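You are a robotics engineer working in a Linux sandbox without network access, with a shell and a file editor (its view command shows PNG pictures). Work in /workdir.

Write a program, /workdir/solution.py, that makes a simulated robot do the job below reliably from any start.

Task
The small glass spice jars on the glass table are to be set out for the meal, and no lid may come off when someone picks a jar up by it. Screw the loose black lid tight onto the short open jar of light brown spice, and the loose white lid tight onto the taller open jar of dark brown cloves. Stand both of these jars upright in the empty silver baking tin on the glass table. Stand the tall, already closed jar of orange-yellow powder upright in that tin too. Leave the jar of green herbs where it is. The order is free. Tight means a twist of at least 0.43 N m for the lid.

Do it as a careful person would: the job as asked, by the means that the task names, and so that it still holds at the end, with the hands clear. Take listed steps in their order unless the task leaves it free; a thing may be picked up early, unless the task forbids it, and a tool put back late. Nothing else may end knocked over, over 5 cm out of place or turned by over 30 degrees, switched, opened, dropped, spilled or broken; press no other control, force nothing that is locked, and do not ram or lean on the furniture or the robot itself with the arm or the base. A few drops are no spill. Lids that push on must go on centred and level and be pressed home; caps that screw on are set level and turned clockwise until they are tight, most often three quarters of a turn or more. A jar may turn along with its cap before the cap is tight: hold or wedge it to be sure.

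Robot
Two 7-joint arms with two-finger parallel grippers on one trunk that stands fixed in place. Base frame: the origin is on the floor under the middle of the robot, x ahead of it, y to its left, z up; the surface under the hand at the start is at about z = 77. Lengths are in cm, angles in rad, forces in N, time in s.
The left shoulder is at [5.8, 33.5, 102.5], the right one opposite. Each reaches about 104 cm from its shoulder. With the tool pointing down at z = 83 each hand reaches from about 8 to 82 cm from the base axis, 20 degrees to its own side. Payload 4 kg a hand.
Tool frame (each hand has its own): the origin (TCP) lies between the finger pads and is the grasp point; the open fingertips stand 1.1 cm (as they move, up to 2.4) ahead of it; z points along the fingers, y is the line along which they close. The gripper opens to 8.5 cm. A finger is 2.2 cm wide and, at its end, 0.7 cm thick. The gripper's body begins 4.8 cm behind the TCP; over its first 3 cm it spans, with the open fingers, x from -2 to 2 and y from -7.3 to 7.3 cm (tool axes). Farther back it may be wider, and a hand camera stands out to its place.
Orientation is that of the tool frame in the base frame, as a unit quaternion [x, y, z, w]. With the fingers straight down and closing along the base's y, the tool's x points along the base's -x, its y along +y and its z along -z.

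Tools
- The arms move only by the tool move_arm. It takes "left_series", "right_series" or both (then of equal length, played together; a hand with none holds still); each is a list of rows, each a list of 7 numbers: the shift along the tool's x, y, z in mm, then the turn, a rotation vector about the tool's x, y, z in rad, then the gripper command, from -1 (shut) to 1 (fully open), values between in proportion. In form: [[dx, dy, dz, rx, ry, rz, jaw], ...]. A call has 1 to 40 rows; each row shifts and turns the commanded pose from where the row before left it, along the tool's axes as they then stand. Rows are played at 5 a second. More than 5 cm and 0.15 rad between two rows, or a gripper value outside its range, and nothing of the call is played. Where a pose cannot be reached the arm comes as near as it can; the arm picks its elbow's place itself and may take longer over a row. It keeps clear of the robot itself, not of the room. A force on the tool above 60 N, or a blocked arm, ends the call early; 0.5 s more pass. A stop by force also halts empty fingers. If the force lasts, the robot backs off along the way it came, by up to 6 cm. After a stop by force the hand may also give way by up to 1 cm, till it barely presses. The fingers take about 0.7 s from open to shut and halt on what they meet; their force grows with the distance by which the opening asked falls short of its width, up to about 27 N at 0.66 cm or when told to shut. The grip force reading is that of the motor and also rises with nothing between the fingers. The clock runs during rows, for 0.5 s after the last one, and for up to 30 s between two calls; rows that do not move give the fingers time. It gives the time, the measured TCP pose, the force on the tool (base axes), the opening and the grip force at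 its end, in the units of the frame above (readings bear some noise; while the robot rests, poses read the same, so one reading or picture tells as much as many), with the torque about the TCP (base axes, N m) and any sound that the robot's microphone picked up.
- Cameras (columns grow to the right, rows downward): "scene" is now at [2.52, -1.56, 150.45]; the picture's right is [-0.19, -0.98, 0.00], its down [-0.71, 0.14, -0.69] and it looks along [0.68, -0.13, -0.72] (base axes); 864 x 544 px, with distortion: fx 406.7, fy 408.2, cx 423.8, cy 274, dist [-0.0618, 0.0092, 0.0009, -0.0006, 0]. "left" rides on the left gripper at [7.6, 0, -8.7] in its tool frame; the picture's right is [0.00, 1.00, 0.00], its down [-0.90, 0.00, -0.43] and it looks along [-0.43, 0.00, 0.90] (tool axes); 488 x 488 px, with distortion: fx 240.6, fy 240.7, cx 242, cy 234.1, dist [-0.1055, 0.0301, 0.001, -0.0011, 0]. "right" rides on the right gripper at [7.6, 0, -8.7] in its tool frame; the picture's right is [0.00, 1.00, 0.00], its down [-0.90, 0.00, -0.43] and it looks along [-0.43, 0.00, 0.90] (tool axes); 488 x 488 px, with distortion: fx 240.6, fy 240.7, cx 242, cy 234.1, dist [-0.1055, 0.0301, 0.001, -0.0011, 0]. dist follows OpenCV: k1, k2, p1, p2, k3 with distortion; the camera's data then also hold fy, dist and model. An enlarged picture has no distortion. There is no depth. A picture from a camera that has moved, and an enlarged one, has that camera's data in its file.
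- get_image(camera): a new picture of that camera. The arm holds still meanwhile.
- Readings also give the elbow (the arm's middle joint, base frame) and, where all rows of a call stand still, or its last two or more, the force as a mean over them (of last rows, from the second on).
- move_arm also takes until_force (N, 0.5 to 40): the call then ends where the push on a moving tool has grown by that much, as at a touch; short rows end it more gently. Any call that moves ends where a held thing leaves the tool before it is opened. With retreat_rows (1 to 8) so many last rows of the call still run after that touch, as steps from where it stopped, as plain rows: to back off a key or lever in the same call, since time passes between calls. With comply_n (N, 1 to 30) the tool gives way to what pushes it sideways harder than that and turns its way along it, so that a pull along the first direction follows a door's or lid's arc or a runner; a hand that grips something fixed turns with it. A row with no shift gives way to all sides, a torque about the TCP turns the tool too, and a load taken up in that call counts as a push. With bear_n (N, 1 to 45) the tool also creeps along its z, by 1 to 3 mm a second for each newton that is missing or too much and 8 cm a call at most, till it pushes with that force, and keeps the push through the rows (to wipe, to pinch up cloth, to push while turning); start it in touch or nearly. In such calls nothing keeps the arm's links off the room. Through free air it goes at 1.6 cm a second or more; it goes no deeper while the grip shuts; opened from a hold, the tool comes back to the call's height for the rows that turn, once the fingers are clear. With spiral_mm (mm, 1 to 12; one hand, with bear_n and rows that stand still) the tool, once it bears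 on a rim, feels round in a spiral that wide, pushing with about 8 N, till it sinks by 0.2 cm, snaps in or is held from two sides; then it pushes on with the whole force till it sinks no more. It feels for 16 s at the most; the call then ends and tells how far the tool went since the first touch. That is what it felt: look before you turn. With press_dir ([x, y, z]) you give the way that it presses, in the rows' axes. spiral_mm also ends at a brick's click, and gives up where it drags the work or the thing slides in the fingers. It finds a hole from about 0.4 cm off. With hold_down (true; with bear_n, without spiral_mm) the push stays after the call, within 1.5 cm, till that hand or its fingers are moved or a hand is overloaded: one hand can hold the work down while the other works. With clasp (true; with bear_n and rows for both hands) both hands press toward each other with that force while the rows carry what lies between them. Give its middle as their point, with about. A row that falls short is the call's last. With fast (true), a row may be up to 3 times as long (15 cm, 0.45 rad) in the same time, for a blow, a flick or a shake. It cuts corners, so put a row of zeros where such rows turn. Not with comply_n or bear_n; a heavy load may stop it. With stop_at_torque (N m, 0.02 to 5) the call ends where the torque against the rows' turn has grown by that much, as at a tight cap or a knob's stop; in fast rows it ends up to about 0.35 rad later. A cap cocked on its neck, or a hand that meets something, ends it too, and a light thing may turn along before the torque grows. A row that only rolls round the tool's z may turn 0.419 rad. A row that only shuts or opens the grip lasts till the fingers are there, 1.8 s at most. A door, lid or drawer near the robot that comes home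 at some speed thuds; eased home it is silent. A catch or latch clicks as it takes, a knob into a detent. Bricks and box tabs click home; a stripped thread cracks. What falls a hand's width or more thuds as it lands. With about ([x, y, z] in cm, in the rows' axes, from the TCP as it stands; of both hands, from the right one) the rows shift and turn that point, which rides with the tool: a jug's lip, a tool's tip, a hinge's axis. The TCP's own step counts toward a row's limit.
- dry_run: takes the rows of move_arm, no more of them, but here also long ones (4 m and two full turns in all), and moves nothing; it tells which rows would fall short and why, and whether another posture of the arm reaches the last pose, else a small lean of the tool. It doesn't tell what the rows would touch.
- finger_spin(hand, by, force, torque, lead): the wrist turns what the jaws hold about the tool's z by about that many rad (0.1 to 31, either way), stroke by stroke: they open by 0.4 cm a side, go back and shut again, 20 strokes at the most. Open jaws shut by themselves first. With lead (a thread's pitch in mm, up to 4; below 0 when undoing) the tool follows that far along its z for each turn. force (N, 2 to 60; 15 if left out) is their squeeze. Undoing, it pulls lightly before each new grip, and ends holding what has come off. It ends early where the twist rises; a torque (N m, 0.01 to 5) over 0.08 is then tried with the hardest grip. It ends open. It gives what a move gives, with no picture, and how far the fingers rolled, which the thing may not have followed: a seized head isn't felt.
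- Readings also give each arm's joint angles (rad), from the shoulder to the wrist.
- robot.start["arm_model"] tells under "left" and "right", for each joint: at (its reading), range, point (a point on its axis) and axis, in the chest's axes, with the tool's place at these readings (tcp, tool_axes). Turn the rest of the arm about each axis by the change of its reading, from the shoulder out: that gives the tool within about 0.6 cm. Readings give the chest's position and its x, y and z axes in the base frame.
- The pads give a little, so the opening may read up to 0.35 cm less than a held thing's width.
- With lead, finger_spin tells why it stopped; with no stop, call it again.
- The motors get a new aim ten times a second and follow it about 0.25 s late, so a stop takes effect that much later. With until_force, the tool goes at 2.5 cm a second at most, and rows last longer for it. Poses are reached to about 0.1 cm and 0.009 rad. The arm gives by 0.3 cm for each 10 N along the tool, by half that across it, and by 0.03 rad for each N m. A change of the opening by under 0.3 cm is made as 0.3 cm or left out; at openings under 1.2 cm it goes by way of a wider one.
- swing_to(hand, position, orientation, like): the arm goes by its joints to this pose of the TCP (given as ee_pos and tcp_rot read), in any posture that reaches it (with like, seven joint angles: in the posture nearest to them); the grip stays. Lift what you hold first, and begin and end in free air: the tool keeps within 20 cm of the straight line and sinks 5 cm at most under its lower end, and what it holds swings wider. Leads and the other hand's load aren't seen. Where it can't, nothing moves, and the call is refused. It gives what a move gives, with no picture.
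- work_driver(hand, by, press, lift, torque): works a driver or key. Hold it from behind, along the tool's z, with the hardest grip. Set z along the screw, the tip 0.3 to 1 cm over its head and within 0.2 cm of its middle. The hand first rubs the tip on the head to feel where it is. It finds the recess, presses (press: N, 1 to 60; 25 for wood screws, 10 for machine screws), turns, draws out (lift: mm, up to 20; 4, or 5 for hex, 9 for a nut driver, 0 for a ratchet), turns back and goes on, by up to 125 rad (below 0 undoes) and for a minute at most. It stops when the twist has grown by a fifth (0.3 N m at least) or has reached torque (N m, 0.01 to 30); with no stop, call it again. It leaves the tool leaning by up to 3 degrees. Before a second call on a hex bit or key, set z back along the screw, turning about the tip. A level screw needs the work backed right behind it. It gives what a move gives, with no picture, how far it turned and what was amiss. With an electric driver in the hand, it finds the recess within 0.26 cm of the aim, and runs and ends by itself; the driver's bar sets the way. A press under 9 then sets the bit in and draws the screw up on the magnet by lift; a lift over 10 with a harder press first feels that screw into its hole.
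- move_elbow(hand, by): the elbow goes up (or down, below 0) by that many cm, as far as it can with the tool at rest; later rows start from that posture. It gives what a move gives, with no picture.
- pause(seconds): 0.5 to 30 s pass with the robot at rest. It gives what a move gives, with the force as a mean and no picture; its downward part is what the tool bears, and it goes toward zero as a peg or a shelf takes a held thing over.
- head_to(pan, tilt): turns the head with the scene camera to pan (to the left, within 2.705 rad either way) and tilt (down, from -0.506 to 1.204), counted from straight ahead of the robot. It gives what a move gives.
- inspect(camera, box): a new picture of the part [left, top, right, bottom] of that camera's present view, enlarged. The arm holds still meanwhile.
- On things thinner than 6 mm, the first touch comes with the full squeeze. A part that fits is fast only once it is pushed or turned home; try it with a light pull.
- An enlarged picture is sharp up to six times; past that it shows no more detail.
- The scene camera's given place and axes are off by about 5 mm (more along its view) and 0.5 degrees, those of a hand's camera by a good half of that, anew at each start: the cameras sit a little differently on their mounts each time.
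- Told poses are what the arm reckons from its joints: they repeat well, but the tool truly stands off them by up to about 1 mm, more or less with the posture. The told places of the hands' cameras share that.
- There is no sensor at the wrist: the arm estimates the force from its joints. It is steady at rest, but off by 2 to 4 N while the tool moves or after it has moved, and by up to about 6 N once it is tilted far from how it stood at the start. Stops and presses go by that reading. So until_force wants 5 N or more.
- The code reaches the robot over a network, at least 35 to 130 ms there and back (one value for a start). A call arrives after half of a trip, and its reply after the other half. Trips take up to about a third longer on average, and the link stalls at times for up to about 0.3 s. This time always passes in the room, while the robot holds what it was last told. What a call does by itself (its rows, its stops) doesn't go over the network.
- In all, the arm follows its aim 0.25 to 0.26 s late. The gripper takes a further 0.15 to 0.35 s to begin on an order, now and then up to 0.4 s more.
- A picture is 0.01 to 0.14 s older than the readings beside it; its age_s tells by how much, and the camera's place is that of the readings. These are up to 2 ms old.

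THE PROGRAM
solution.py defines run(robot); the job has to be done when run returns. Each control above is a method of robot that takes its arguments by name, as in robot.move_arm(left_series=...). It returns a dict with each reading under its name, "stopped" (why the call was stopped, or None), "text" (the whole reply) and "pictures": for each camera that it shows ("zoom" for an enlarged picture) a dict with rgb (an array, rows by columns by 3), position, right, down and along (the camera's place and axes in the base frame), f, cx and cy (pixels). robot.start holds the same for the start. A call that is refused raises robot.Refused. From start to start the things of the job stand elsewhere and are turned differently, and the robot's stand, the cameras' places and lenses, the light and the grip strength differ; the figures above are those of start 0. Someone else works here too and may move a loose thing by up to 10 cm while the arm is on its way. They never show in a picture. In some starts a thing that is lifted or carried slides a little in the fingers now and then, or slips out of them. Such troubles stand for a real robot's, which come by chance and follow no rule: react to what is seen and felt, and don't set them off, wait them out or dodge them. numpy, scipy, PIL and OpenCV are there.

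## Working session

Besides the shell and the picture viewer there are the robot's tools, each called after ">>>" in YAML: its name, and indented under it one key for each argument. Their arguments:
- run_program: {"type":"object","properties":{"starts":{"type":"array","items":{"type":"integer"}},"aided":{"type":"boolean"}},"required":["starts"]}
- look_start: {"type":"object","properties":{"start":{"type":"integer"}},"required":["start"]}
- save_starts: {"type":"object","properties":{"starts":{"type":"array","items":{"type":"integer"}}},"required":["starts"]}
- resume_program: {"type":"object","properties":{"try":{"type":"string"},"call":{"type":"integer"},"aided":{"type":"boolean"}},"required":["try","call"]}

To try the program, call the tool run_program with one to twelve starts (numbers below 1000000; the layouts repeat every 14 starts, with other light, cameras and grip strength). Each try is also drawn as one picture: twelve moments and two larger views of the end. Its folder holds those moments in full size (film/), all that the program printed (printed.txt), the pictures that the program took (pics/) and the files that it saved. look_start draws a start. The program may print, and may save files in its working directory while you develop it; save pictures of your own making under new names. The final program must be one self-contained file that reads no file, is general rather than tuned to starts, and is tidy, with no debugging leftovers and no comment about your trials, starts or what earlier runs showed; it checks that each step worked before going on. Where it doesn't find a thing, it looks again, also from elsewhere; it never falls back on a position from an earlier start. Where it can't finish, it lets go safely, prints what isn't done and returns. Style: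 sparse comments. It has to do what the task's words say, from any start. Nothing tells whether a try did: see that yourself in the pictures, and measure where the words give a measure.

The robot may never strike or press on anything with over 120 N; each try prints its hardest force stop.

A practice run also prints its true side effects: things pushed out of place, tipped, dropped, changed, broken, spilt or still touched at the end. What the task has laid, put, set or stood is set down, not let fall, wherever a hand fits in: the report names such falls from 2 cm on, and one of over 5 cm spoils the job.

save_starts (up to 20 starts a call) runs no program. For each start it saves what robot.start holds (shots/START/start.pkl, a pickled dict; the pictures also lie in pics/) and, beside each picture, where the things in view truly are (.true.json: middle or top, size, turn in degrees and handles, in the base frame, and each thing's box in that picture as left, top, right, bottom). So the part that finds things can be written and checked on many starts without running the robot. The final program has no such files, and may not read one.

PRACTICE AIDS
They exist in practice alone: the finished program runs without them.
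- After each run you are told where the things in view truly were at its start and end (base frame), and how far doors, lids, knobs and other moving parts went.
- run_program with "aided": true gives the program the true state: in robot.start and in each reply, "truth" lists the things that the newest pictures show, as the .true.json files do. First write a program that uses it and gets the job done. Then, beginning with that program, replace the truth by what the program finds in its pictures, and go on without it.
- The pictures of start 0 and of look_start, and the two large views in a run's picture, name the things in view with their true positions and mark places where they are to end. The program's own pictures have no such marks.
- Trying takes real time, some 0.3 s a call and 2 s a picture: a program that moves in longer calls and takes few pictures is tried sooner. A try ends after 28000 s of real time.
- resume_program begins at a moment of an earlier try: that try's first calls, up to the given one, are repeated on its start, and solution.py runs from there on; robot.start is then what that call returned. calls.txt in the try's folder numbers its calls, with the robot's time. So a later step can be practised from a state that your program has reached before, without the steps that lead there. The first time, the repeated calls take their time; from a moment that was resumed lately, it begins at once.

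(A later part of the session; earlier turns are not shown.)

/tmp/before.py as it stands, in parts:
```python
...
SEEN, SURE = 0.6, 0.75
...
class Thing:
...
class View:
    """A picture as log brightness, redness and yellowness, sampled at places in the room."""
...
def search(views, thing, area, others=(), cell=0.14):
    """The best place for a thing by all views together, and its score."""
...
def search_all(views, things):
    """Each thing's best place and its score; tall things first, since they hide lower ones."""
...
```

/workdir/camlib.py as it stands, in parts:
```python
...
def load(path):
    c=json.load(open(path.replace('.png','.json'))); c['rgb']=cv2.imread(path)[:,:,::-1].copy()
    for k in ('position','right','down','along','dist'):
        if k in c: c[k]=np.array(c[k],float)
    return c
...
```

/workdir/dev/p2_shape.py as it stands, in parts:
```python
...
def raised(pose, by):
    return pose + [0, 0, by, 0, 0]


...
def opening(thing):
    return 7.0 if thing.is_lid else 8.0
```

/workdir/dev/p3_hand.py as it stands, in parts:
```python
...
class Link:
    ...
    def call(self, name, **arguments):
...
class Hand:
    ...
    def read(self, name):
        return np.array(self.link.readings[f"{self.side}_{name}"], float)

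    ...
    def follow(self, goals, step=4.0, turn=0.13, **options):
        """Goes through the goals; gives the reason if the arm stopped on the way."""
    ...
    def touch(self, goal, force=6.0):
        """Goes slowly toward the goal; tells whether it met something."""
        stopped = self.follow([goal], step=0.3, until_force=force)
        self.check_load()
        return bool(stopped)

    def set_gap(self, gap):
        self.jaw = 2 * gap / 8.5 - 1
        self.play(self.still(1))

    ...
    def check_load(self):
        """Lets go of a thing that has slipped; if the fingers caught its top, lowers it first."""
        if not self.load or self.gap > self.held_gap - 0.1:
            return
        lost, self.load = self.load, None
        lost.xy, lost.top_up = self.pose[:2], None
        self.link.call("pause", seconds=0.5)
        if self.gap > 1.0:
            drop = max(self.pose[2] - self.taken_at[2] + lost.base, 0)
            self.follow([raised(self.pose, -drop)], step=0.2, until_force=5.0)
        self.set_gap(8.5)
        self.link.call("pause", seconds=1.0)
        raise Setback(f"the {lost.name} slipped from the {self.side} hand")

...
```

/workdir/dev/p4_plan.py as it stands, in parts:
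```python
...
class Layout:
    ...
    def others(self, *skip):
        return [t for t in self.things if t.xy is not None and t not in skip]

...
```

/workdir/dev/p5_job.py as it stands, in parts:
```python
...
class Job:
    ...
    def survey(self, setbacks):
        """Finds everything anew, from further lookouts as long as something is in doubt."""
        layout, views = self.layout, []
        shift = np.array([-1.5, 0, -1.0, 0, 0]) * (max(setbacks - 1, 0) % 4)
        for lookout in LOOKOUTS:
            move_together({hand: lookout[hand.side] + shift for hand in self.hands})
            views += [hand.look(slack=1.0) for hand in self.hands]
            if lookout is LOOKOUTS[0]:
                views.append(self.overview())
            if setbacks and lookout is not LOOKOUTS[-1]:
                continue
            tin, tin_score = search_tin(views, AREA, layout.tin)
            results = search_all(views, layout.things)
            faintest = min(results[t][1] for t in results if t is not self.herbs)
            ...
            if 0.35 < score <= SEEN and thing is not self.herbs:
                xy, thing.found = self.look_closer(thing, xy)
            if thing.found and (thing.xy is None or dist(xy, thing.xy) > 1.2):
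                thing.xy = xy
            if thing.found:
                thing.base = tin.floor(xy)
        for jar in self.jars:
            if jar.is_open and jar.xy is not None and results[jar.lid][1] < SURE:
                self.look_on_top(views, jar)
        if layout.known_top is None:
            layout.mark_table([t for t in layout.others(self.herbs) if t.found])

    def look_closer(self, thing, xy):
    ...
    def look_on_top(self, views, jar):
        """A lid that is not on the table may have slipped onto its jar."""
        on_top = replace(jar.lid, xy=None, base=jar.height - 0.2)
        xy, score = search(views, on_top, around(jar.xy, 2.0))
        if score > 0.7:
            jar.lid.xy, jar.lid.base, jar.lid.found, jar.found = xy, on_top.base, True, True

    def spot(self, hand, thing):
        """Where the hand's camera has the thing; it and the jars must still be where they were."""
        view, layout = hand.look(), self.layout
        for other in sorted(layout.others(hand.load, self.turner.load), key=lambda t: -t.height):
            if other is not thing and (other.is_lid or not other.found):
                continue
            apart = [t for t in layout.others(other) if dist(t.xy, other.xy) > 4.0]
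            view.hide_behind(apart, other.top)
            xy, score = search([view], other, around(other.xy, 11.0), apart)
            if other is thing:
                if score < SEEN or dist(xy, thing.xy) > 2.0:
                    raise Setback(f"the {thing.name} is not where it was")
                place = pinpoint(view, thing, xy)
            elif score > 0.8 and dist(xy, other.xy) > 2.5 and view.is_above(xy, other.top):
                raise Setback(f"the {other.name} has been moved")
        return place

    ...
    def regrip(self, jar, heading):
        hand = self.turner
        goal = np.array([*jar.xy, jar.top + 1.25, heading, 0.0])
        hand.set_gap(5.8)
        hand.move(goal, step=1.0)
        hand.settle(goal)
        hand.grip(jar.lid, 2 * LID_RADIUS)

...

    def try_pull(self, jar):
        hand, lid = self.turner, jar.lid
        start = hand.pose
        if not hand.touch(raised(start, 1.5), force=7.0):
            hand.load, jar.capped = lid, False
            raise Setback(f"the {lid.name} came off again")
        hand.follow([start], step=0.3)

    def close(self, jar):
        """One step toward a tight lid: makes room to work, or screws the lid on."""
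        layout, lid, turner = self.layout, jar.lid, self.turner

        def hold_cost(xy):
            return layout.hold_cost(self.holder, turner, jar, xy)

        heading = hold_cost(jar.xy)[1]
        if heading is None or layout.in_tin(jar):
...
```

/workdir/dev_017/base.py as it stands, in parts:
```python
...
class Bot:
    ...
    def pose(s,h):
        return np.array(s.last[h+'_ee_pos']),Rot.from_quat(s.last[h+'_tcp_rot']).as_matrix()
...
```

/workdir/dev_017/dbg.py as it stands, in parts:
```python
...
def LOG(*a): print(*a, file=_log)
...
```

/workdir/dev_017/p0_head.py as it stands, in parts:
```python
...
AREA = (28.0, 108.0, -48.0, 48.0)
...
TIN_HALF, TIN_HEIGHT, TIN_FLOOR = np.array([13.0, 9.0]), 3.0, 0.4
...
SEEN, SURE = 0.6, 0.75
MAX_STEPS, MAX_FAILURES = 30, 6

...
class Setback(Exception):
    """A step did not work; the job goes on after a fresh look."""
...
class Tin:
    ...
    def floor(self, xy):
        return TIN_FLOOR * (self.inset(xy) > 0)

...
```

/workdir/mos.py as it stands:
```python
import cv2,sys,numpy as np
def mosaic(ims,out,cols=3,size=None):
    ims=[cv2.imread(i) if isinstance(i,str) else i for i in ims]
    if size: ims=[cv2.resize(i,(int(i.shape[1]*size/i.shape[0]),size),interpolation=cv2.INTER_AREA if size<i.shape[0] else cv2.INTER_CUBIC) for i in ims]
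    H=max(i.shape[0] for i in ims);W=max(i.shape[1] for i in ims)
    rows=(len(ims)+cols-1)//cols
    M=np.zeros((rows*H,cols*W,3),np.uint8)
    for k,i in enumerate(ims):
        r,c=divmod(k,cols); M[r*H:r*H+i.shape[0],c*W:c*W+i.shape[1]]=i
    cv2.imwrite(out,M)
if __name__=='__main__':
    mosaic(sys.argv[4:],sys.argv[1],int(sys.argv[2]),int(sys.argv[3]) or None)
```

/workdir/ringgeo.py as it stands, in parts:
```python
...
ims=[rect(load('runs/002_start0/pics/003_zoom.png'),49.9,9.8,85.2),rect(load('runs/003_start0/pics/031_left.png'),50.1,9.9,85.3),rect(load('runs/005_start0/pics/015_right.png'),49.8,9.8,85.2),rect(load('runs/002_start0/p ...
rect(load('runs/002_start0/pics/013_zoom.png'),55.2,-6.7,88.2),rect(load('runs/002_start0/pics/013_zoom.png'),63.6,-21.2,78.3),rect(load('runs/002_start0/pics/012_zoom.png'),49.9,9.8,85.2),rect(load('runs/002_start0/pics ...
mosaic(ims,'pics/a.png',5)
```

```bash
cd /workdir; cat dev/p4_plan.py; cat dev/dbg.py; cat build.sh; cat camlib.py; ls runs/019_start2055; cat runs/019_start2055/printed.txt
```

```text
# ---------------------------------------------------------------- planning

class Layout:
    """Where things stand, and which grips and ways keep clear of them."""

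    def __init__(self, jars):
        self.jars, self.tin, self.known_top = jars, None, None

    @property
    def things(self):
        return self.jars + [jar.lid for jar in self.jars if jar.is_open]

    def others(self, *skip):
        return [t for t in self.things if t.xy is not None and t not in skip]

    def mark_table(self, things):
        """The glass is hard to see, but it is there between the things that stand on it."""
        corners = self.tin.xy + box((-1, 1), (-1, 1), (0, 0))[:, :2] * TIN_HALF @ self.tin.axes
        feet = [circle(thing.xy, 3.0, 0)[:, :2] for thing in things]
        self.known_top = Delaunay(np.vstack([corners] + feet))

    def on_table(self, xy):
        return self.known_top.find_simplex(xy) >= 0

    def in_tin(self, jar):
        return jar.found and self.tin.inset(jar.xy) > JAR_RADIUS - 0.6

    def clearance(self, points, *skip):
        xy, z = points[:, :2], points[:, 2]
        gaps = [np.maximum(np.abs(self.tin.inset(xy)) - 0.3, z - TABLE - TIN_HEIGHT).min()]
        gaps += [np.maximum(np.hypot(*(xy - t.xy).T) - t.radius, z - t.top).min()
                 for t in self.others(*skip)]
        return min(gaps)

    def room(self, xy, thing):
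        """The distance from xy to the nearest other thing, the tin counted as solid."""
        return min([-self.tin.inset(xy)] + [dist(xy, t.xy) - t.radius for t in self.others(thing)])

    def free_places(self, thing):
        """Places on the table with their costs; near and roomy ones are cheap."""
        places = np.array(list(product(*grid_over(AREA, 2.0))))
        rooms = [(xy, self.room(xy, thing)) for xy in places[self.on_table(places)]]
        return [(xy, 0.035 * dist(xy, thing.xy) + 0.3 * max(9 - room, 0))
                for xy, room in rooms if room > thing.radius + 3.0]

    def slots(self, jar):
        """Places in the tin with their costs; far corners come first, so that three jars fit."""
        tin, slots = self.tin, []
        away = np.sign(tin.axes[1] @ tin.xy)
        is_last = sum(map(self.in_tin, self.others(jar))) >= 2
        for u, v in product(np.linspace(-8, 8, 9), np.linspace(-4, 4, 5)):
            xy = tin.xy + np.array([u, v]) @ tin.axes
            gap = min([dist(xy, other.xy) for other in self.others(jar)], default=99)
            waste = 0.0 if is_last else 0.3 * (8 - abs(u)) + 0.15 * (4 - away * v)
            if gap > 6.8:
                slots.append((xy, waste + 0.3 * max(9 - gap, 0)))
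        return slots

    def grips(self, hand, thing, xy, lean):
        """The best pose with this lean at which the hand can take or leave the thing at xy."""
        best = (np.inf, None)
        for swing in rad(sorted(range(-135, 136, 15), key=abs)):
            pose = grasp_pose(thing, xy, self.tin.floor(xy), hand.outward(xy) + swing, lean)
            if 0.3 * abs(swing) > best[0]:
                break
            if hand.reaches(pose) and hand.reaches(hovering(pose)):
                clear = self.clearance(hand_points(pose, opening(thing)), thing)
                cost = 0.3 * abs(swing) + max(2.0 - clear, 0)
                if clear > 0.5 and cost < best[0]:
                    best = (cost, pose)
        return best

    def transfers(self, hands, thing, goals):
        """Ways to take the thing to one of the goals as (hand, take, leave), the best first."""
        found = []
        for hand, lean in product(hands, rad([0, 10, 20, 30, 40])):
            cost, take = self.grips(hand, thing, thing.xy, lean)
            if take is None or (thing.is_lid and lean > rad(31)):
                continue
            ends = self.endings(hand, thing, lean, goals)
            found += [(cost + extra + 1.5 * lean, hand, take, leave) for extra, leave in ends[:2]]
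        return [plan[1:] for plan in sorted(found, key=lambda plan: plan[0])]

    def endings(self, hand, thing, lean, goals):
        ends = []
        for xy, extra in sorted(goals, key=lambda goal: goal[1]):
            if ends and extra > min(end[0] for end in ends):
                break
            cost, leave = self.grips(hand, thing, xy, lean)
            if leave is not None:
                ends.append((cost + extra, leave))
        return sorted(ends, key=lambda end: end[0])

    def route(self, hand, thing, start, goal):
        """Waypoints from above one grip to above another, as low as the things between allow."""
        standing = grasp_pose(thing, thing.xy, 0.0, 0.0, start[4])[2]

        def at(pose, lift):
            return raised(pose, standing + lift - pose[2])

        def lowest(pose, least):
            margin = 0.5 if min(dist(pose[:2], end[:2]) for end in (start, goal)) < 2 else 0.85
            for lift in LIFTS[LIFTS.index(least):]:
                points = np.vstack([hand_points(at(pose, lift), round(2 * thing.radius, 1)),
                                    circle(pose[:2], thing.radius, TABLE + lift)])
                if self.clearance(points, thing) > margin:
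                    break
            return lift

        def climb(*corners):
            lift, cost = lowest(start, LIFTS[0]), 0.0
            way = [at(start, lift)]
            for a, b in zip(corners, corners[1:]):
                steps = np.linspace(a, b, int(dist(a[:2], b[:2]) / 1.5 + abs(a[3] - b[3]) * 5) + 2)
                for here, ahead in zip(steps, steps[1:]):
                    need = lowest(ahead, lift)
                    if need > lift:
                        way += [at(here, lift), at(here, need)]
                    lift = need
                    cost += need * (dist(here[:2], ahead[:2]) + abs(here[3] - ahead[3]))
                way.append(at(b, lift))
            return cost, way

        line = goal - start
        aside = np.r_[unit(np.arctan2(line[1], line[0]) + np.pi / 2), 0, 0, 0]
        bends = [start + share * line + side * out * aside
                 for share, out, side in product((0, 0.25, 0.5, 0.75, 1), (4, 8, 13), (1, -1))]
        ways = [climb(start, goal)]
        ways += [climb(start, bend, goal) for bend in bends
                 if self.on_table(bend[:2]) and hand.reaches(at(bend, LIFTS[0]))]
        return min(ways, key=lambda way: way[0])[1]

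    def flip_cost(self, hands, lid, xy):
        """The best hand and heading with which to turn the lid over at xy."""
        best = (np.inf, None, None)
        for hand, swing in product(hands, rad(range(-60, 61, 15))):
            poses = sum(quarter_turns(xy, hand.outward(xy) + swing), [])
            if all(hand.reaches(pose) for pose in poses + [hovering(poses[0])]):
                clear = self.clearance(np.vstack([hand_points(pose, 7.0) for pose in poses]), lid)
                cost = 0.3 * abs(swing) + max(2.0 - clear, 0)
                if clear > 1.0 and cost < best[0]:
                    best = (cost, hand, poses[0][3])
        return best

    def hold_cost(self, holder, turner, jar, xy):
        """The best heading from which to hold the jar at xy while the other hand turns its lid."""
        best = (np.inf, None)
        for heading in rad(range(40, 95, 6)):
            hold, ready = holding_pose(xy, heading), holding_pose(xy, heading, STANDOFF)
            top = np.array([*xy, jar.top + 2.0, heading, 0.0])
            strokes = [top + [0, 0, 0, k * STROKE / 2, 0] for k in (-1, 0, 1)]
            if not (all(holder.reaches(p) for p in (hold, ready, hovering(ready)))
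                    and all(turner.reaches(hovering(p)) for p in strokes)):
                continue
            points = [hand_points(p, 8.5) for p in (hold, ready)]
            points += [hand_points(p, 6.0) for p in strokes]
            clear = self.clearance(np.vstack(points), jar, jar.lid)
            cost = abs(heading - rad(66)) + 0.7 * max(2.5 - clear, 0)
            if clear > 1.0 and cost < best[0]:
                best = (cost, heading)
        return best




# ---- development logging
import json, os, time as _time, traceback as _tb
np.set_printoptions(precision=2, suppress=True, linewidth=200)
_log = open("log.txt", "w", buffering=1)
_meta = open("meta.jsonl", "w", buffering=1)
def LOG(*a): print(*a, file=_log)
_call = Link.call
_n = [0]
_last = []
def _changes(r):
    out = []
    for t in r.get("truth", []):
        c = np.array(t["centre"], float)
        same = [p for p in _last if p["name"] == t["name"]]
        p = min(same, key=lambda p: dist(p["centre"], c), default=None)
        if p is not None and dist(p["centre"], c) < 0.15 and abs(p["tilt"] - t["tilt"]) < 2:
            continue
        s = f"{t['name'][:5]}{t['centre']}T{t['tilt']}".replace(" ", "")
        for h in ("left", "right"):
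            R = Rotation.from_quat(r[h + "_tcp_rot"]).as_matrix()
            if dist(r[h + "_ee_pos"], c) < 6 and r[h + "_finger_gap"] < 5.5:
                s += f"in{h[0]}{(c - r[h + '_ee_pos']) @ R}"
        out.append(s)
        if p is not None and (t["name"] != "lid" or len(same) > 1):
            _last.remove(p)
        _last.append(t)
    return " ".join(out)
def _logged(self, name, **kw):
    r = _call(self, name, **kw); _n[0] += 1
    who = ">".join(f.name for f in _tb.extract_stack()[:-1] if f.name not in ("run", "work", "<module>", "_run_code", "_run_module_as_main", "play", "follow", "wrapped", "_run"))
    s = f"{_n[0]} {name} [{who}] "
    if name in ("move_arm", "pause", "swing_to", "move_elbow"):
        for h in ("left", "right"):
            if f"{h}_series" in kw or name == "pause" or kw.get("hand") == h:
                R = Rotation.from_quat(r[h + "_tcp_rot"]).as_matrix()
                s += f"t{r['time']} {h[0]} p{r[h+'_ee_pos']} az{np.degrees(np.arctan2(R[0,1],-R[1,1])):.1f} ln{np.degrees(np.arccos(np.clip(-R[2,2],-1,1))):.1f} F{r[h+'_force']} Tz{r['left_torque'][2]}/{r['right_torque'][2]} g{r[h+'_finger_gap']}/{r[h+'_grip_force']} J{np.round(r[h+'_joint angles'],1)} "
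        s += " ".join(f"{k}={v}" for k, v in kw.items() if not k.endswith("series"))
        for line in r["text"].split("\n"):
            if not line.startswith(("left_", "right_", "chest", "head pan", "time", "left joints", "right joints", "stops so far", "truth")):
                s += " || " + line[:300]
    elif name == "dry_run":
        s += r["text"][:200]
    if ("tighten" in who or "run_down" in who or "try_pull" in who) and "regrip" not in who and "truth" in r:
        near = [t for t in r["truth"] if dist(t["centre"][:2], r["left_ee_pos"][:2]) < 2 and t["centre"][2] > 77]
        LOG("    YAW", [(t["name"][:5], t.get("turn", t.get("yaw"))) for t in near], r["left_torque"][2], r["right_torque"][2])
    LOG(s)
    if "truth" in r and "left_ee_pos" in r:
        c = _changes(r)
        if c: LOG("    TRUTH", c)
    if name in ("get_image", "inspect"):
        keep = {k: v for k, v in self.readings.items() if k.endswith(("ee_pos", "tcp_rot", "finger_gap")) or k == "truth"}
        print(json.dumps(dict(keep, n=_n[0], who=who, cam=kw["camera"], kind=name), default=lambda a: np.asarray(a).tolist()), file=_meta)
    return r
Link.call = _logged
def _wrap(name):
    f = globals()[name]
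    def wrapped(*a, **k):
        r = f(*a, **k); LOG("   ", name, getattr(a[1], "name", ""), r); return r
    globals()[name] = wrapped
for _name in ("search", "pinpoint", "search_tin"): _wrap(_name)
_init = Setback.__init__
def _sb(self, msg): LOG("!!!", msg); _init(self, msg)
Setback.__init__ = _sb
#!/bin/bash
cd /workdir; cat dev/p0_head.py dev/p1_see.py dev/p2_shape.py dev/p3_hand.py dev/p4_plan.py dev/p5_job.py > solution.py
if [ "$1" != final ]; then cat dev/dbg.py >> solution.py; fi
if [ -n "$2" ]; then cat $2 >> solution.py; fi
python3 -m py_compile solution.py
import json,cv2,numpy as np
def load(path):
    c=json.load(open(path.replace('.png','.json'))); c['rgb']=cv2.imread(path)[:,:,::-1].copy()
    for k in ('position','right','down','along','dist'):
        if k in c: c[k]=np.array(c[k],float)
    return c
def ray(c,u,v):
    K=np.array([[c['f'],0,c['cx']],[0,c.get('fy',c['f']),c['cy']],[0,0,1]])
    x,y=cv2.undistortPoints(np.array([[[u,v]]],float),K,c.get('dist',np.zeros(5)))[0,0]
    d=x*c['right']+y*c['down']+c['along']; return c['position'],d/np.linalg.norm(d)
def tri(*rays):
    A=sum(np.eye(3)-np.outer(d,d) for p,d in rays); b=sum((np.eye(3)-np.outer(d,d))@p for p,d in rays)
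    X=np.linalg.solve(A,b); return X.round(1),[round(float(np.linalg.norm(np.cross(X-p,d))),2) for p,d in rays]
def onz(c,u,v,z):
    p,d=ray(c,u,v); return (p+d*(z-p[2])/d[2]).round(2)
calls.txt
film
film.png
pics
printed.txt
solution.py
Looking again: the white lid came off again.
The black lid is tightened to 1.02 N m.
Looking again: the jar of cloves or its lid was not found.
Looking again: the jar of cloves or its lid was not found.
Looking again: the jar of cloves or its lid was not found.
Looking again: the jar of cloves or its lid was not found.
Looking again: the jar of cloves or its lid was not found.
Looking again: the jar of cloves or its lid was not found.
Not done: the jar of cloves is not closed tight and in the tin.
```

```bash
cd /workdir; cp -r dev dev_019; python3 - <<'E'
import re
p='dev/p5_job.py'; s=open(p).read()
old=s[s.index("    def try_pull(self, jar):"):s.index("    def close(self, jar):")]
new='''    def try_pull(self, jar):
        """Pulls at the lid with a fresh grip, since twisted pads slide easily."""
        hand = self.turner
        self.regrip(jar, hand.pose[3])
        start = hand.pose
        if not hand.touch(raised(start, 1.5), force=7.0):
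            self.holder.set_gap(8.5)
            hand.touch(start)
            raise Setback(f"the {jar.lid.name} or its jar gave way to a pull")
        hand.follow([start], step=0.3)

'''
s=s.replace(old,new)
s=s.replace('''        layout, views = self.layout, []
        shift =''','''        layout, views = self.layout, []
        for thing in layout.things:
            thing.base = min(thing.base, TIN_FLOOR)
        shift =''')
s=s.replace('''                self.look_on_top(views, jar)
''','''                self.look_on_top(views, jar)
            if jar.lid and jar.xy is not None and not jar.found:
                self.look_otherwise(views, jar)
''')
s=s.replace('''    def spot(self, hand, thing):''','''    def look_otherwise(self, views, jar):
        """A missing jar may wear its lid though it was thought open, or the other way round."""
        changed = replace(jar, capped=not jar.capped, xy=None, base=0.0)
        found = [thing for thing in self.layout.others(jar, jar.lid) if thing.found]
        xy, score = search(views, changed, AREA, found)
        if score > SURE:
            jar.capped, jar.tight, jar.found = changed.capped, False, True
            jar.xy, jar.base = xy, self.layout.tin.floor(xy)
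            jar.lid.xy, jar.lid.found, jar.lid.top_up = None, False, None

    def spot(self, hand, thing):''')
open(p,'w').write(s)
p='dev/p0_head.py'; s=open(p).read()
s=s.replace("MAX_STEPS, MAX_FAILURES = 30, 6","MAX_STEPS, MAX_FAILURES = 40, 8")
open(p,'w').write(s)
p='dev/p3_hand.py'; s=open(p).read()
s=s.replace('''        self.set_gap(8.5)
        self.link.call("pause", seconds=1.0)''','''        self.set_gap(opening(lost))
        self.link.call("pause", seconds=1.0)''')
open(p,'w').write(s)
E
diff -r dev dev_019; ./build.sh final; cat views.py; cat survey_eval.py; ls runs/019_start2055/pics | tail -40; grep -n "" runs/019_start2055/calls.txt | sed -n 1,5p
```

```text
diff -r dev/p0_head.py dev_019/p0_head.py
36c36
< MAX_STEPS, MAX_FAILURES = 40, 8
---
> MAX_STEPS, MAX_FAILURES = 30, 6
diff -r dev/p3_hand.py dev_019/p3_hand.py
154c154
<         self.set_gap(opening(lost))
---
>         self.set_gap(8.5)
diff -r dev/p5_job.py dev_019/p5_job.py
30,31d29
<         for thing in layout.things:
<             thing.base = min(thing.base, TIN_FLOOR)
59,60d56
<             if jar.lid and jar.xy is not None and not jar.found:
<                 self.look_otherwise(views, jar)
82,91d77
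<     def look_otherwise(self, views, jar):
<         """A missing jar may wear its lid though it was thought open, or the other way round."""
<         changed = replace(jar, capped=not jar.capped, xy=None, base=0.0)
<         found = [thing for thing in self.layout.others(jar, jar.lid) if thing.found]
<         xy, score = search(views, changed, AREA, found)
<         if score > SURE:
<             jar.capped, jar.tight, jar.found = changed.capped, False, True
<             jar.xy, jar.base = xy, self.layout.tin.floor(xy)
<             jar.lid.xy, jar.lid.found, jar.lid.top_up = None, False, None
< 
375,377c361
<         """Pulls at the lid with a fresh grip, since twisted pads slide easily."""
<         hand = self.turner
<         self.regrip(jar, hand.pose[3])
---
>         hand, lid = self.turner, jar.lid
380,382c364,365
<             self.holder.set_gap(8.5)
<             hand.touch(start)
<             raise Setback(f"the {jar.lid.name} or its jar gave way to a pull")
---
>             hand.load, jar.capped = lid, False
>             raise Setback(f"the {lid.name} came off again")
import json,glob,sys,time
import camlib
exec(''.join(open(f'dev/{f}.py').read() for f in ('p0_head','p1_see','p2_shape')))
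np.set_printoptions(precision=2,suppress=True)
def load_run(d):
    pics=[p for p in sorted(glob.glob(d+'/pics/*.png')) if '/000_' not in p]
    metas=[json.loads(l) for l in open(d+'/meta.jsonl')]
    assert len(pics)==len(metas),(d,len(pics),len(metas))
    state={}
    for p,m in zip(pics,metas):
        m['path']=p
        yield m
def view_of(m):
    v=View(camlib.load(m['path']),1.8 if m['cam']=='scene' else 0.5); h=m['cam']
    if h!='scene':
        R=Rotation.from_quat(m[h+'_tcp_rot']).as_matrix()
        for part in gripper_parts(m[h+'_finger_gap']): v.hide(part@R.T+m[h+'_ee_pos'])
    return v
def things_of(m):
    "Things with true places, as far as this picture shows them"
    out=[];T=m['truth'];lids=[t for t in T if t['name']=='lid']
    for t in T:
        c=np.array(t['centre']);on=[l for l in lids if dist(l['centre'][:2],c[:2])<0.5 and l is not t]
        if t['name']=='turmeric jar': th=Thing('turm',11.2,0,'orange')
        elif t['name']=='oregano jar': th=Thing('herb',8.2,0)
        elif t['name']=='cloves jar': th=Thing('clovC',9.55,1,'brown') if on or c[2]>81.8 else Thing('clovO',9.2,1,'brown',lid=1)
        elif t['name']=='cumin jar': th=Thing('cumC',7.15,-1) if on or c[2]>80.6 else Thing('cumO',6.8,-1,lid=1)
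        elif t['name']=='lid' and c[2]<78:
            v=view_of(m);col,seen=v.plane(c[:1],c[1:2],78.3)
            if not seen[0,0]: continue
            th=Thing('white',1.3,1,is_lid=True) if col[0,0,0]>5.0 else Thing('black',1.3,-1,is_lid=True)
        else: continue
        th.xy=c[:2];out.append(th)
    return out
from survey_dbg import *
import multiprocessing as mp, copy
src=open('dev/p1_see.py').read(); src=src[src.index('def search_tin'):]
exec(src.replace('def search_tin(views, area, last, cell=0.4)','def false_tin(views, area, last, true, cell=0.4)').replace("        i, j = np.unravel","        score[np.hypot(xs[:,None]-true[0],ys[None]-true[1])<3]=0\n        i, j = np.unravel"))
def one(d):
    out=[];herb=[t for m in load_run(d) for t in m['truth'] if t['name']=='oregano jar'][0]
    for g in groups(d):
        vs=[view_of(m) for m in g];ts={t.name:t for m in g for t in things_of(m)};line=''
        ts['herb']=Thing('herb',8.2,0,xy=np.array(herb['centre'][:2]))
        T=[t for m in g for t in m['truth'] if t['name']=='baking tin'][0]['centre'][:2];tin0=Tin(np.array(T),rad(135))
        done=[]
        for t in ts.values(): t.base=0.4*(tin0.inset(t.xy)>0)
        for t in sorted(ts.values(),key=lambda t:-t.top):
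            for v in vs: v.hide_behind(done,t.top)
            u=copy.copy(t);u.xy=None
            xy,s=search(vs,u,around(t.xy,2));xf,f=search(vs,u,AREA,done+[t])
            line+=' %s %.2f/%.2f'%(t.name,s,f)+('(d%.0f)'%dist(xf,t.xy) if f>0.6 else '');done.append(t)
        tin,s=search_tin(vs,AREA,None);f,fs=false_tin(vs,AREA,None,T)
        out.append(d[9:]+line+' tin %.2f e%.1f y%.0f/%.2f d%.0f'%(s,dist(tin.xy,T),np.degrees(tin.yaw),fs,dist(f.xy,T)))
    return out
if __name__=='__main__':
    with mp.Pool(2) as p:
        for o in p.imap(one,sys.argv[1:]): print('\n'.join(o),flush=True)
433_right.json
433_right.png
436_left.json
436_left.png
438_left.json
438_left.png
439_right.json
439_right.png
441_scene.json
441_scene.png
442_zoom.json
442_zoom.png
444_left.json
444_left.png
445_right.json
445_right.png
447_left.json
447_left.png
448_right.json
448_right.png
451_left.json
451_left.png
453_left.json
453_left.png
454_right.json
454_right.png
456_scene.json
456_scene.png
457_zoom.json
457_zoom.png
459_left.json
459_left.png
460_right.json
460_right.png
462_left.json
462_left.png
463_right.json
463_right.png
466_left.json
466_left.png
1:1 3.8 s move_arm
2:2 3.8 s get_image
3:3 3.9 s get_image
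4:4 5.0 s head_to
5:5 5.0 s get_image
```

```bash
cd /workdir; cat survey_dbg.py; ls runs | tail -50; cat > otherwise_eval.py <<'E'
import camlib, sys
exec(''.join(open(f'dev/{f}.py').read() for f in ('p0_head','p1_see','p2_shape')))
d='runs/019_start2055/pics/'
def V(n): return View(camlib.load(d+n+'.png'), 1.8 if 'zoom' in n else 1.0)
for names in (['453_left','454_right','457_zoom','459_left','460_right','462_left','463_right'],['002_left','003_right','006_zoom']):
    vs=[V(n) for n in names]
    white=Thing('w',1.3,1,is_lid=True); black=Thing('b',1.3,-1,is_lid=True)
    first = len(names)==3
    things=[Thing('turm',11.2,0,'orange'),Thing('clov',9.2,1,'brown',lid=white),Thing('cum',6.8,-1,lid=black,capped=not first),Thing('herb',8.2,0),white]+([black] if first else [])
    res=search_all(vs,things)
    for t,(xy,s) in res.items():
        print(t.name,xy.round(1),round(s,2)); t.xy=xy; t.found=s>SEEN
    for j in things[1:3]:
        print(' other',j.name,search(vs,replace(j,capped=not j.capped,xy=None),AREA,[t for t in things if t.found and t not in (j,j.lid)]))
E
OMP_NUM_THREADS=1 python3 otherwise_eval.py
```

```text
from views import *
from mos import mosaic
def groups(d):
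    group=[]
    for m in load_run(d):
        if 'survey' in m['who'] and not (m['cam']=='scene' and m['kind']=='get_image'):
            group.append(m)
            if m['kind']=='inspect': yield group[-3:]; group=[]
if __name__=='__main__':
  ims=[]
  for spec in sys.argv[1:]:
    d,k,n=spec.split(':');g=list(groups('runs/'+d))[int(k)];vs=[view_of(m) for m in g];ts={t.name:t for m in g for t in things_of(m)};t=ts[n]
    xf,f=search(vs,t,AREA,[o.xy for o in ts.values()])
    for c in (t.xy,xf):
      for m,v in zip(g,vs):
        xs,ys=grid_over(around(c,7),0.075);G=np.stack(np.meshgrid(xs,ys,[t.top],indexing='ij'),-1)[:,:,0]
        im=cv2.remap(cv2.imread(m['path']),v.project(G),None,cv2.INTER_CUBIC)
        cv2.putText(im,'%s %.2f'%(n,search([v],t,around(c,0.3))[1]),(3,14),0,.5,(0,255,0));ims.append(im)
    print(spec,t.xy,xf,f)
  mosaic(ims,'/tmp/m.png',6)
013_start20
013_start21
013_start22
013_start23
013_start24
013_start25
013_start26
013_start27
014_start27
015_start28
015_start29
015_start30
015_start31
015_start32
015_start33
015_start34
015_start35
015_start36
015_start39
015_start40
015_start41
016_start30
017_start42
017_start43
017_start44
017_start45
017_start46
017_start47
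017_start48
017_start49
017_start50
017_start51
017_start52
017_start53
018_start26
018_start31
018_start36
018_start40
019_start10063
019_start1054
019_start11064
019_start12065
019_start2055
019_start3056
019_start4057
019_start5058
019_start6059
019_start7060
019_start8061
019_start9062
turm [71.3 25.4] 1.0
clov [101.8  -6. ] 0.23
herb [90.2 -1.7] 0.91
cum [79.5 11.2] 0.92
w [75.  24.2] 0.65
 other clov (array([44.24,  5.2 ]), 0.8919185002644857)
 other cum (array([ 41.3 , -40.86]), 0.35915422439575195)
turm [60.9  2.3] 0.98
clov [55.9 25.9] 1.0
herb [90.2 -1.7] 0.94
cum [70.8 -3.1] 1.0
w [43.8  5.2] 1.0
b [ 63.4 -14.3] 0.94
 other clov (array([87.22,  0.3 ]), 0.4184976816177368)
 other cum (array([ 84.42, -45.48]), 0.5280872583389282)
```

```bash
cd /workdir; cat > patches/pull.py <<'E'

_tp = Job.try_pull; _cnt = [0]
def _try_pull(self, jar):
    _cnt[0] += 1
    if _cnt[0] == 1:
        LOG("### holder opened before pull"); self.holder.set_gap(8.5); self.holder.jaw = -0.001 if False else self.holder.jaw
    return _tp(self, jar)
Job.try_pull = _try_pull
_cl = Job.close; _fl = [0]
def _close(self, jar):
    r = _cl(self, jar)
    if jar.tight and jar.shade == -1 and not _fl[0]:
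        _fl[0] = 1; LOG("### belief flipped")
        jar.capped = jar.tight = False; jar.xy = jar.xy + [6.0, 0.0]
    return r
Job.close = _close
E
./build.sh x patches/pull.py
```

```text
(no output)
```

>>> run_program:
  starts: [2055,37,38]
  aided: true

```text
start 2055: the program ran to its end; ended at 774 s after 448 calls; force stops 0; side effects: none; picture: runs/020_start2055/film.png
truly, at the start (base frame, cm): cumin jar middle [71.1, -2.8, 80.4], turned 0.0 degrees; baking tin middle [74.2, 17.7, 78.5], turned 135.0 degrees; cloves jar middle [56.1, 26.0, 81.6], turned 5.0 degrees; turmeric jar middle [61.1, 2.7, 82.6], turned -63.0 degrees; lid middle [43.8, 5.7, 77.6], turned 135.0 degrees; lid middle [63.6, -14.1, 77.6], turned 135.0 degrees
truly, at the end (base frame, cm): cumin jar middle [69.7, 15.9, 80.8], turned 75.0 degrees; baking tin middle [74.2, 17.7, 78.5], turned 135.0 degrees; cloves jar middle [82.2, 14.2, 82.0], turned -5.0 degrees; turmeric jar middle [71.2, 25.7, 83.0], turned -36.0 degrees; lid middle [69.7, 15.9, 83.9], turned 84.0 degrees; lid middle [82.2, 14.2, 86.3], turned 7.0 degrees
Looking again: the white lid or its jar gave way to a pull.
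The white lid is tightened to 0.94 N m.
The black lid is tightened to 1.04 N m.
The black lid is tightened to 1.03 N m.

start 37: the program ran to its end; ended at 784 s after 450 calls; force stops 0; side effects: none; picture: runs/020_start37/film.png
truly, at the start (base frame, cm): cumin jar middle [67.2, -7.4, 80.4], turned -128.0 degrees; baking tin middle [74.2, 10.6, 78.5], turned 135.0 degrees; cloves jar middle [48.8, 9.6, 81.6], turned 28.0 degrees; turmeric jar middle [57.3, -1.3, 82.6], turned 51.0 degrees; lid middle [43.8, -1.4, 77.6], turned 135.0 degrees; lid middle [63.6, -21.2, 77.6], turned 135.0 degrees
truly, at the end (base frame, cm): cumin jar middle [69.9, 8.9, 80.8], turned -129.0 degrees; baking tin middle [74.2, 10.6, 78.5], turned 135.0 degrees; cloves jar middle [82.7, 7.6, 82.0], turned 29.0 degrees; turmeric jar middle [71.4, 19.1, 83.0], turned 71.0 degrees; lid middle [69.9, 8.9, 83.9], turned 21.0 degrees; lid middle [82.7, 7.6, 86.3], turned 18.0 degrees
Looking again: the white lid or its jar gave way to a pull.
The white lid is tightened to 0.96 N m.
The black lid is tightened to 0.65 N m.
The black lid is tightened to 0.89 N m.

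start 38: the program ran to its end; ended at 809 s after 462 calls; force stops 0; side effects: none; picture: runs/020_start38/film.png
truly, at the start (base frame, cm): cumin jar middle [74.5, -17.5, 80.4], turned 50.0 degrees; baking tin middle [74.2, 10.6, 78.5], turned 135.0 degrees; cloves jar middle [64.0, -0.5, 81.6], turned -127.0 degrees; turmeric jar middle [59.0, -12.8, 82.6], turned 148.0 degrees; lid middle [43.8, -1.4, 77.6], turned 135.0 degrees; lid middle [63.6, -21.2, 77.6], turned 135.0 degrees
truly, at the end (base frame, cm): cumin jar middle [70.6, 7.5, 80.8], turned 71.0 degrees; baking tin middle [74.2, 10.6, 78.5], turned 135.0 degrees; cloves jar middle [82.9, 7.5, 82.0], turned -122.0 degrees; turmeric jar middle [71.1, 19.0, 83.0], turned 177.0 degrees; lid middle [70.6, 7.5, 83.9], turned 40.0 degrees; lid middle [82.9, 7.5, 86.3], turned 18.0 degrees
Looking again: the white lid or its jar gave way to a pull.
The white lid is tightened to 1.05 N m.
The black lid is tightened to 0.88 N m.
The black lid is tightened to 0.72 N m.
```

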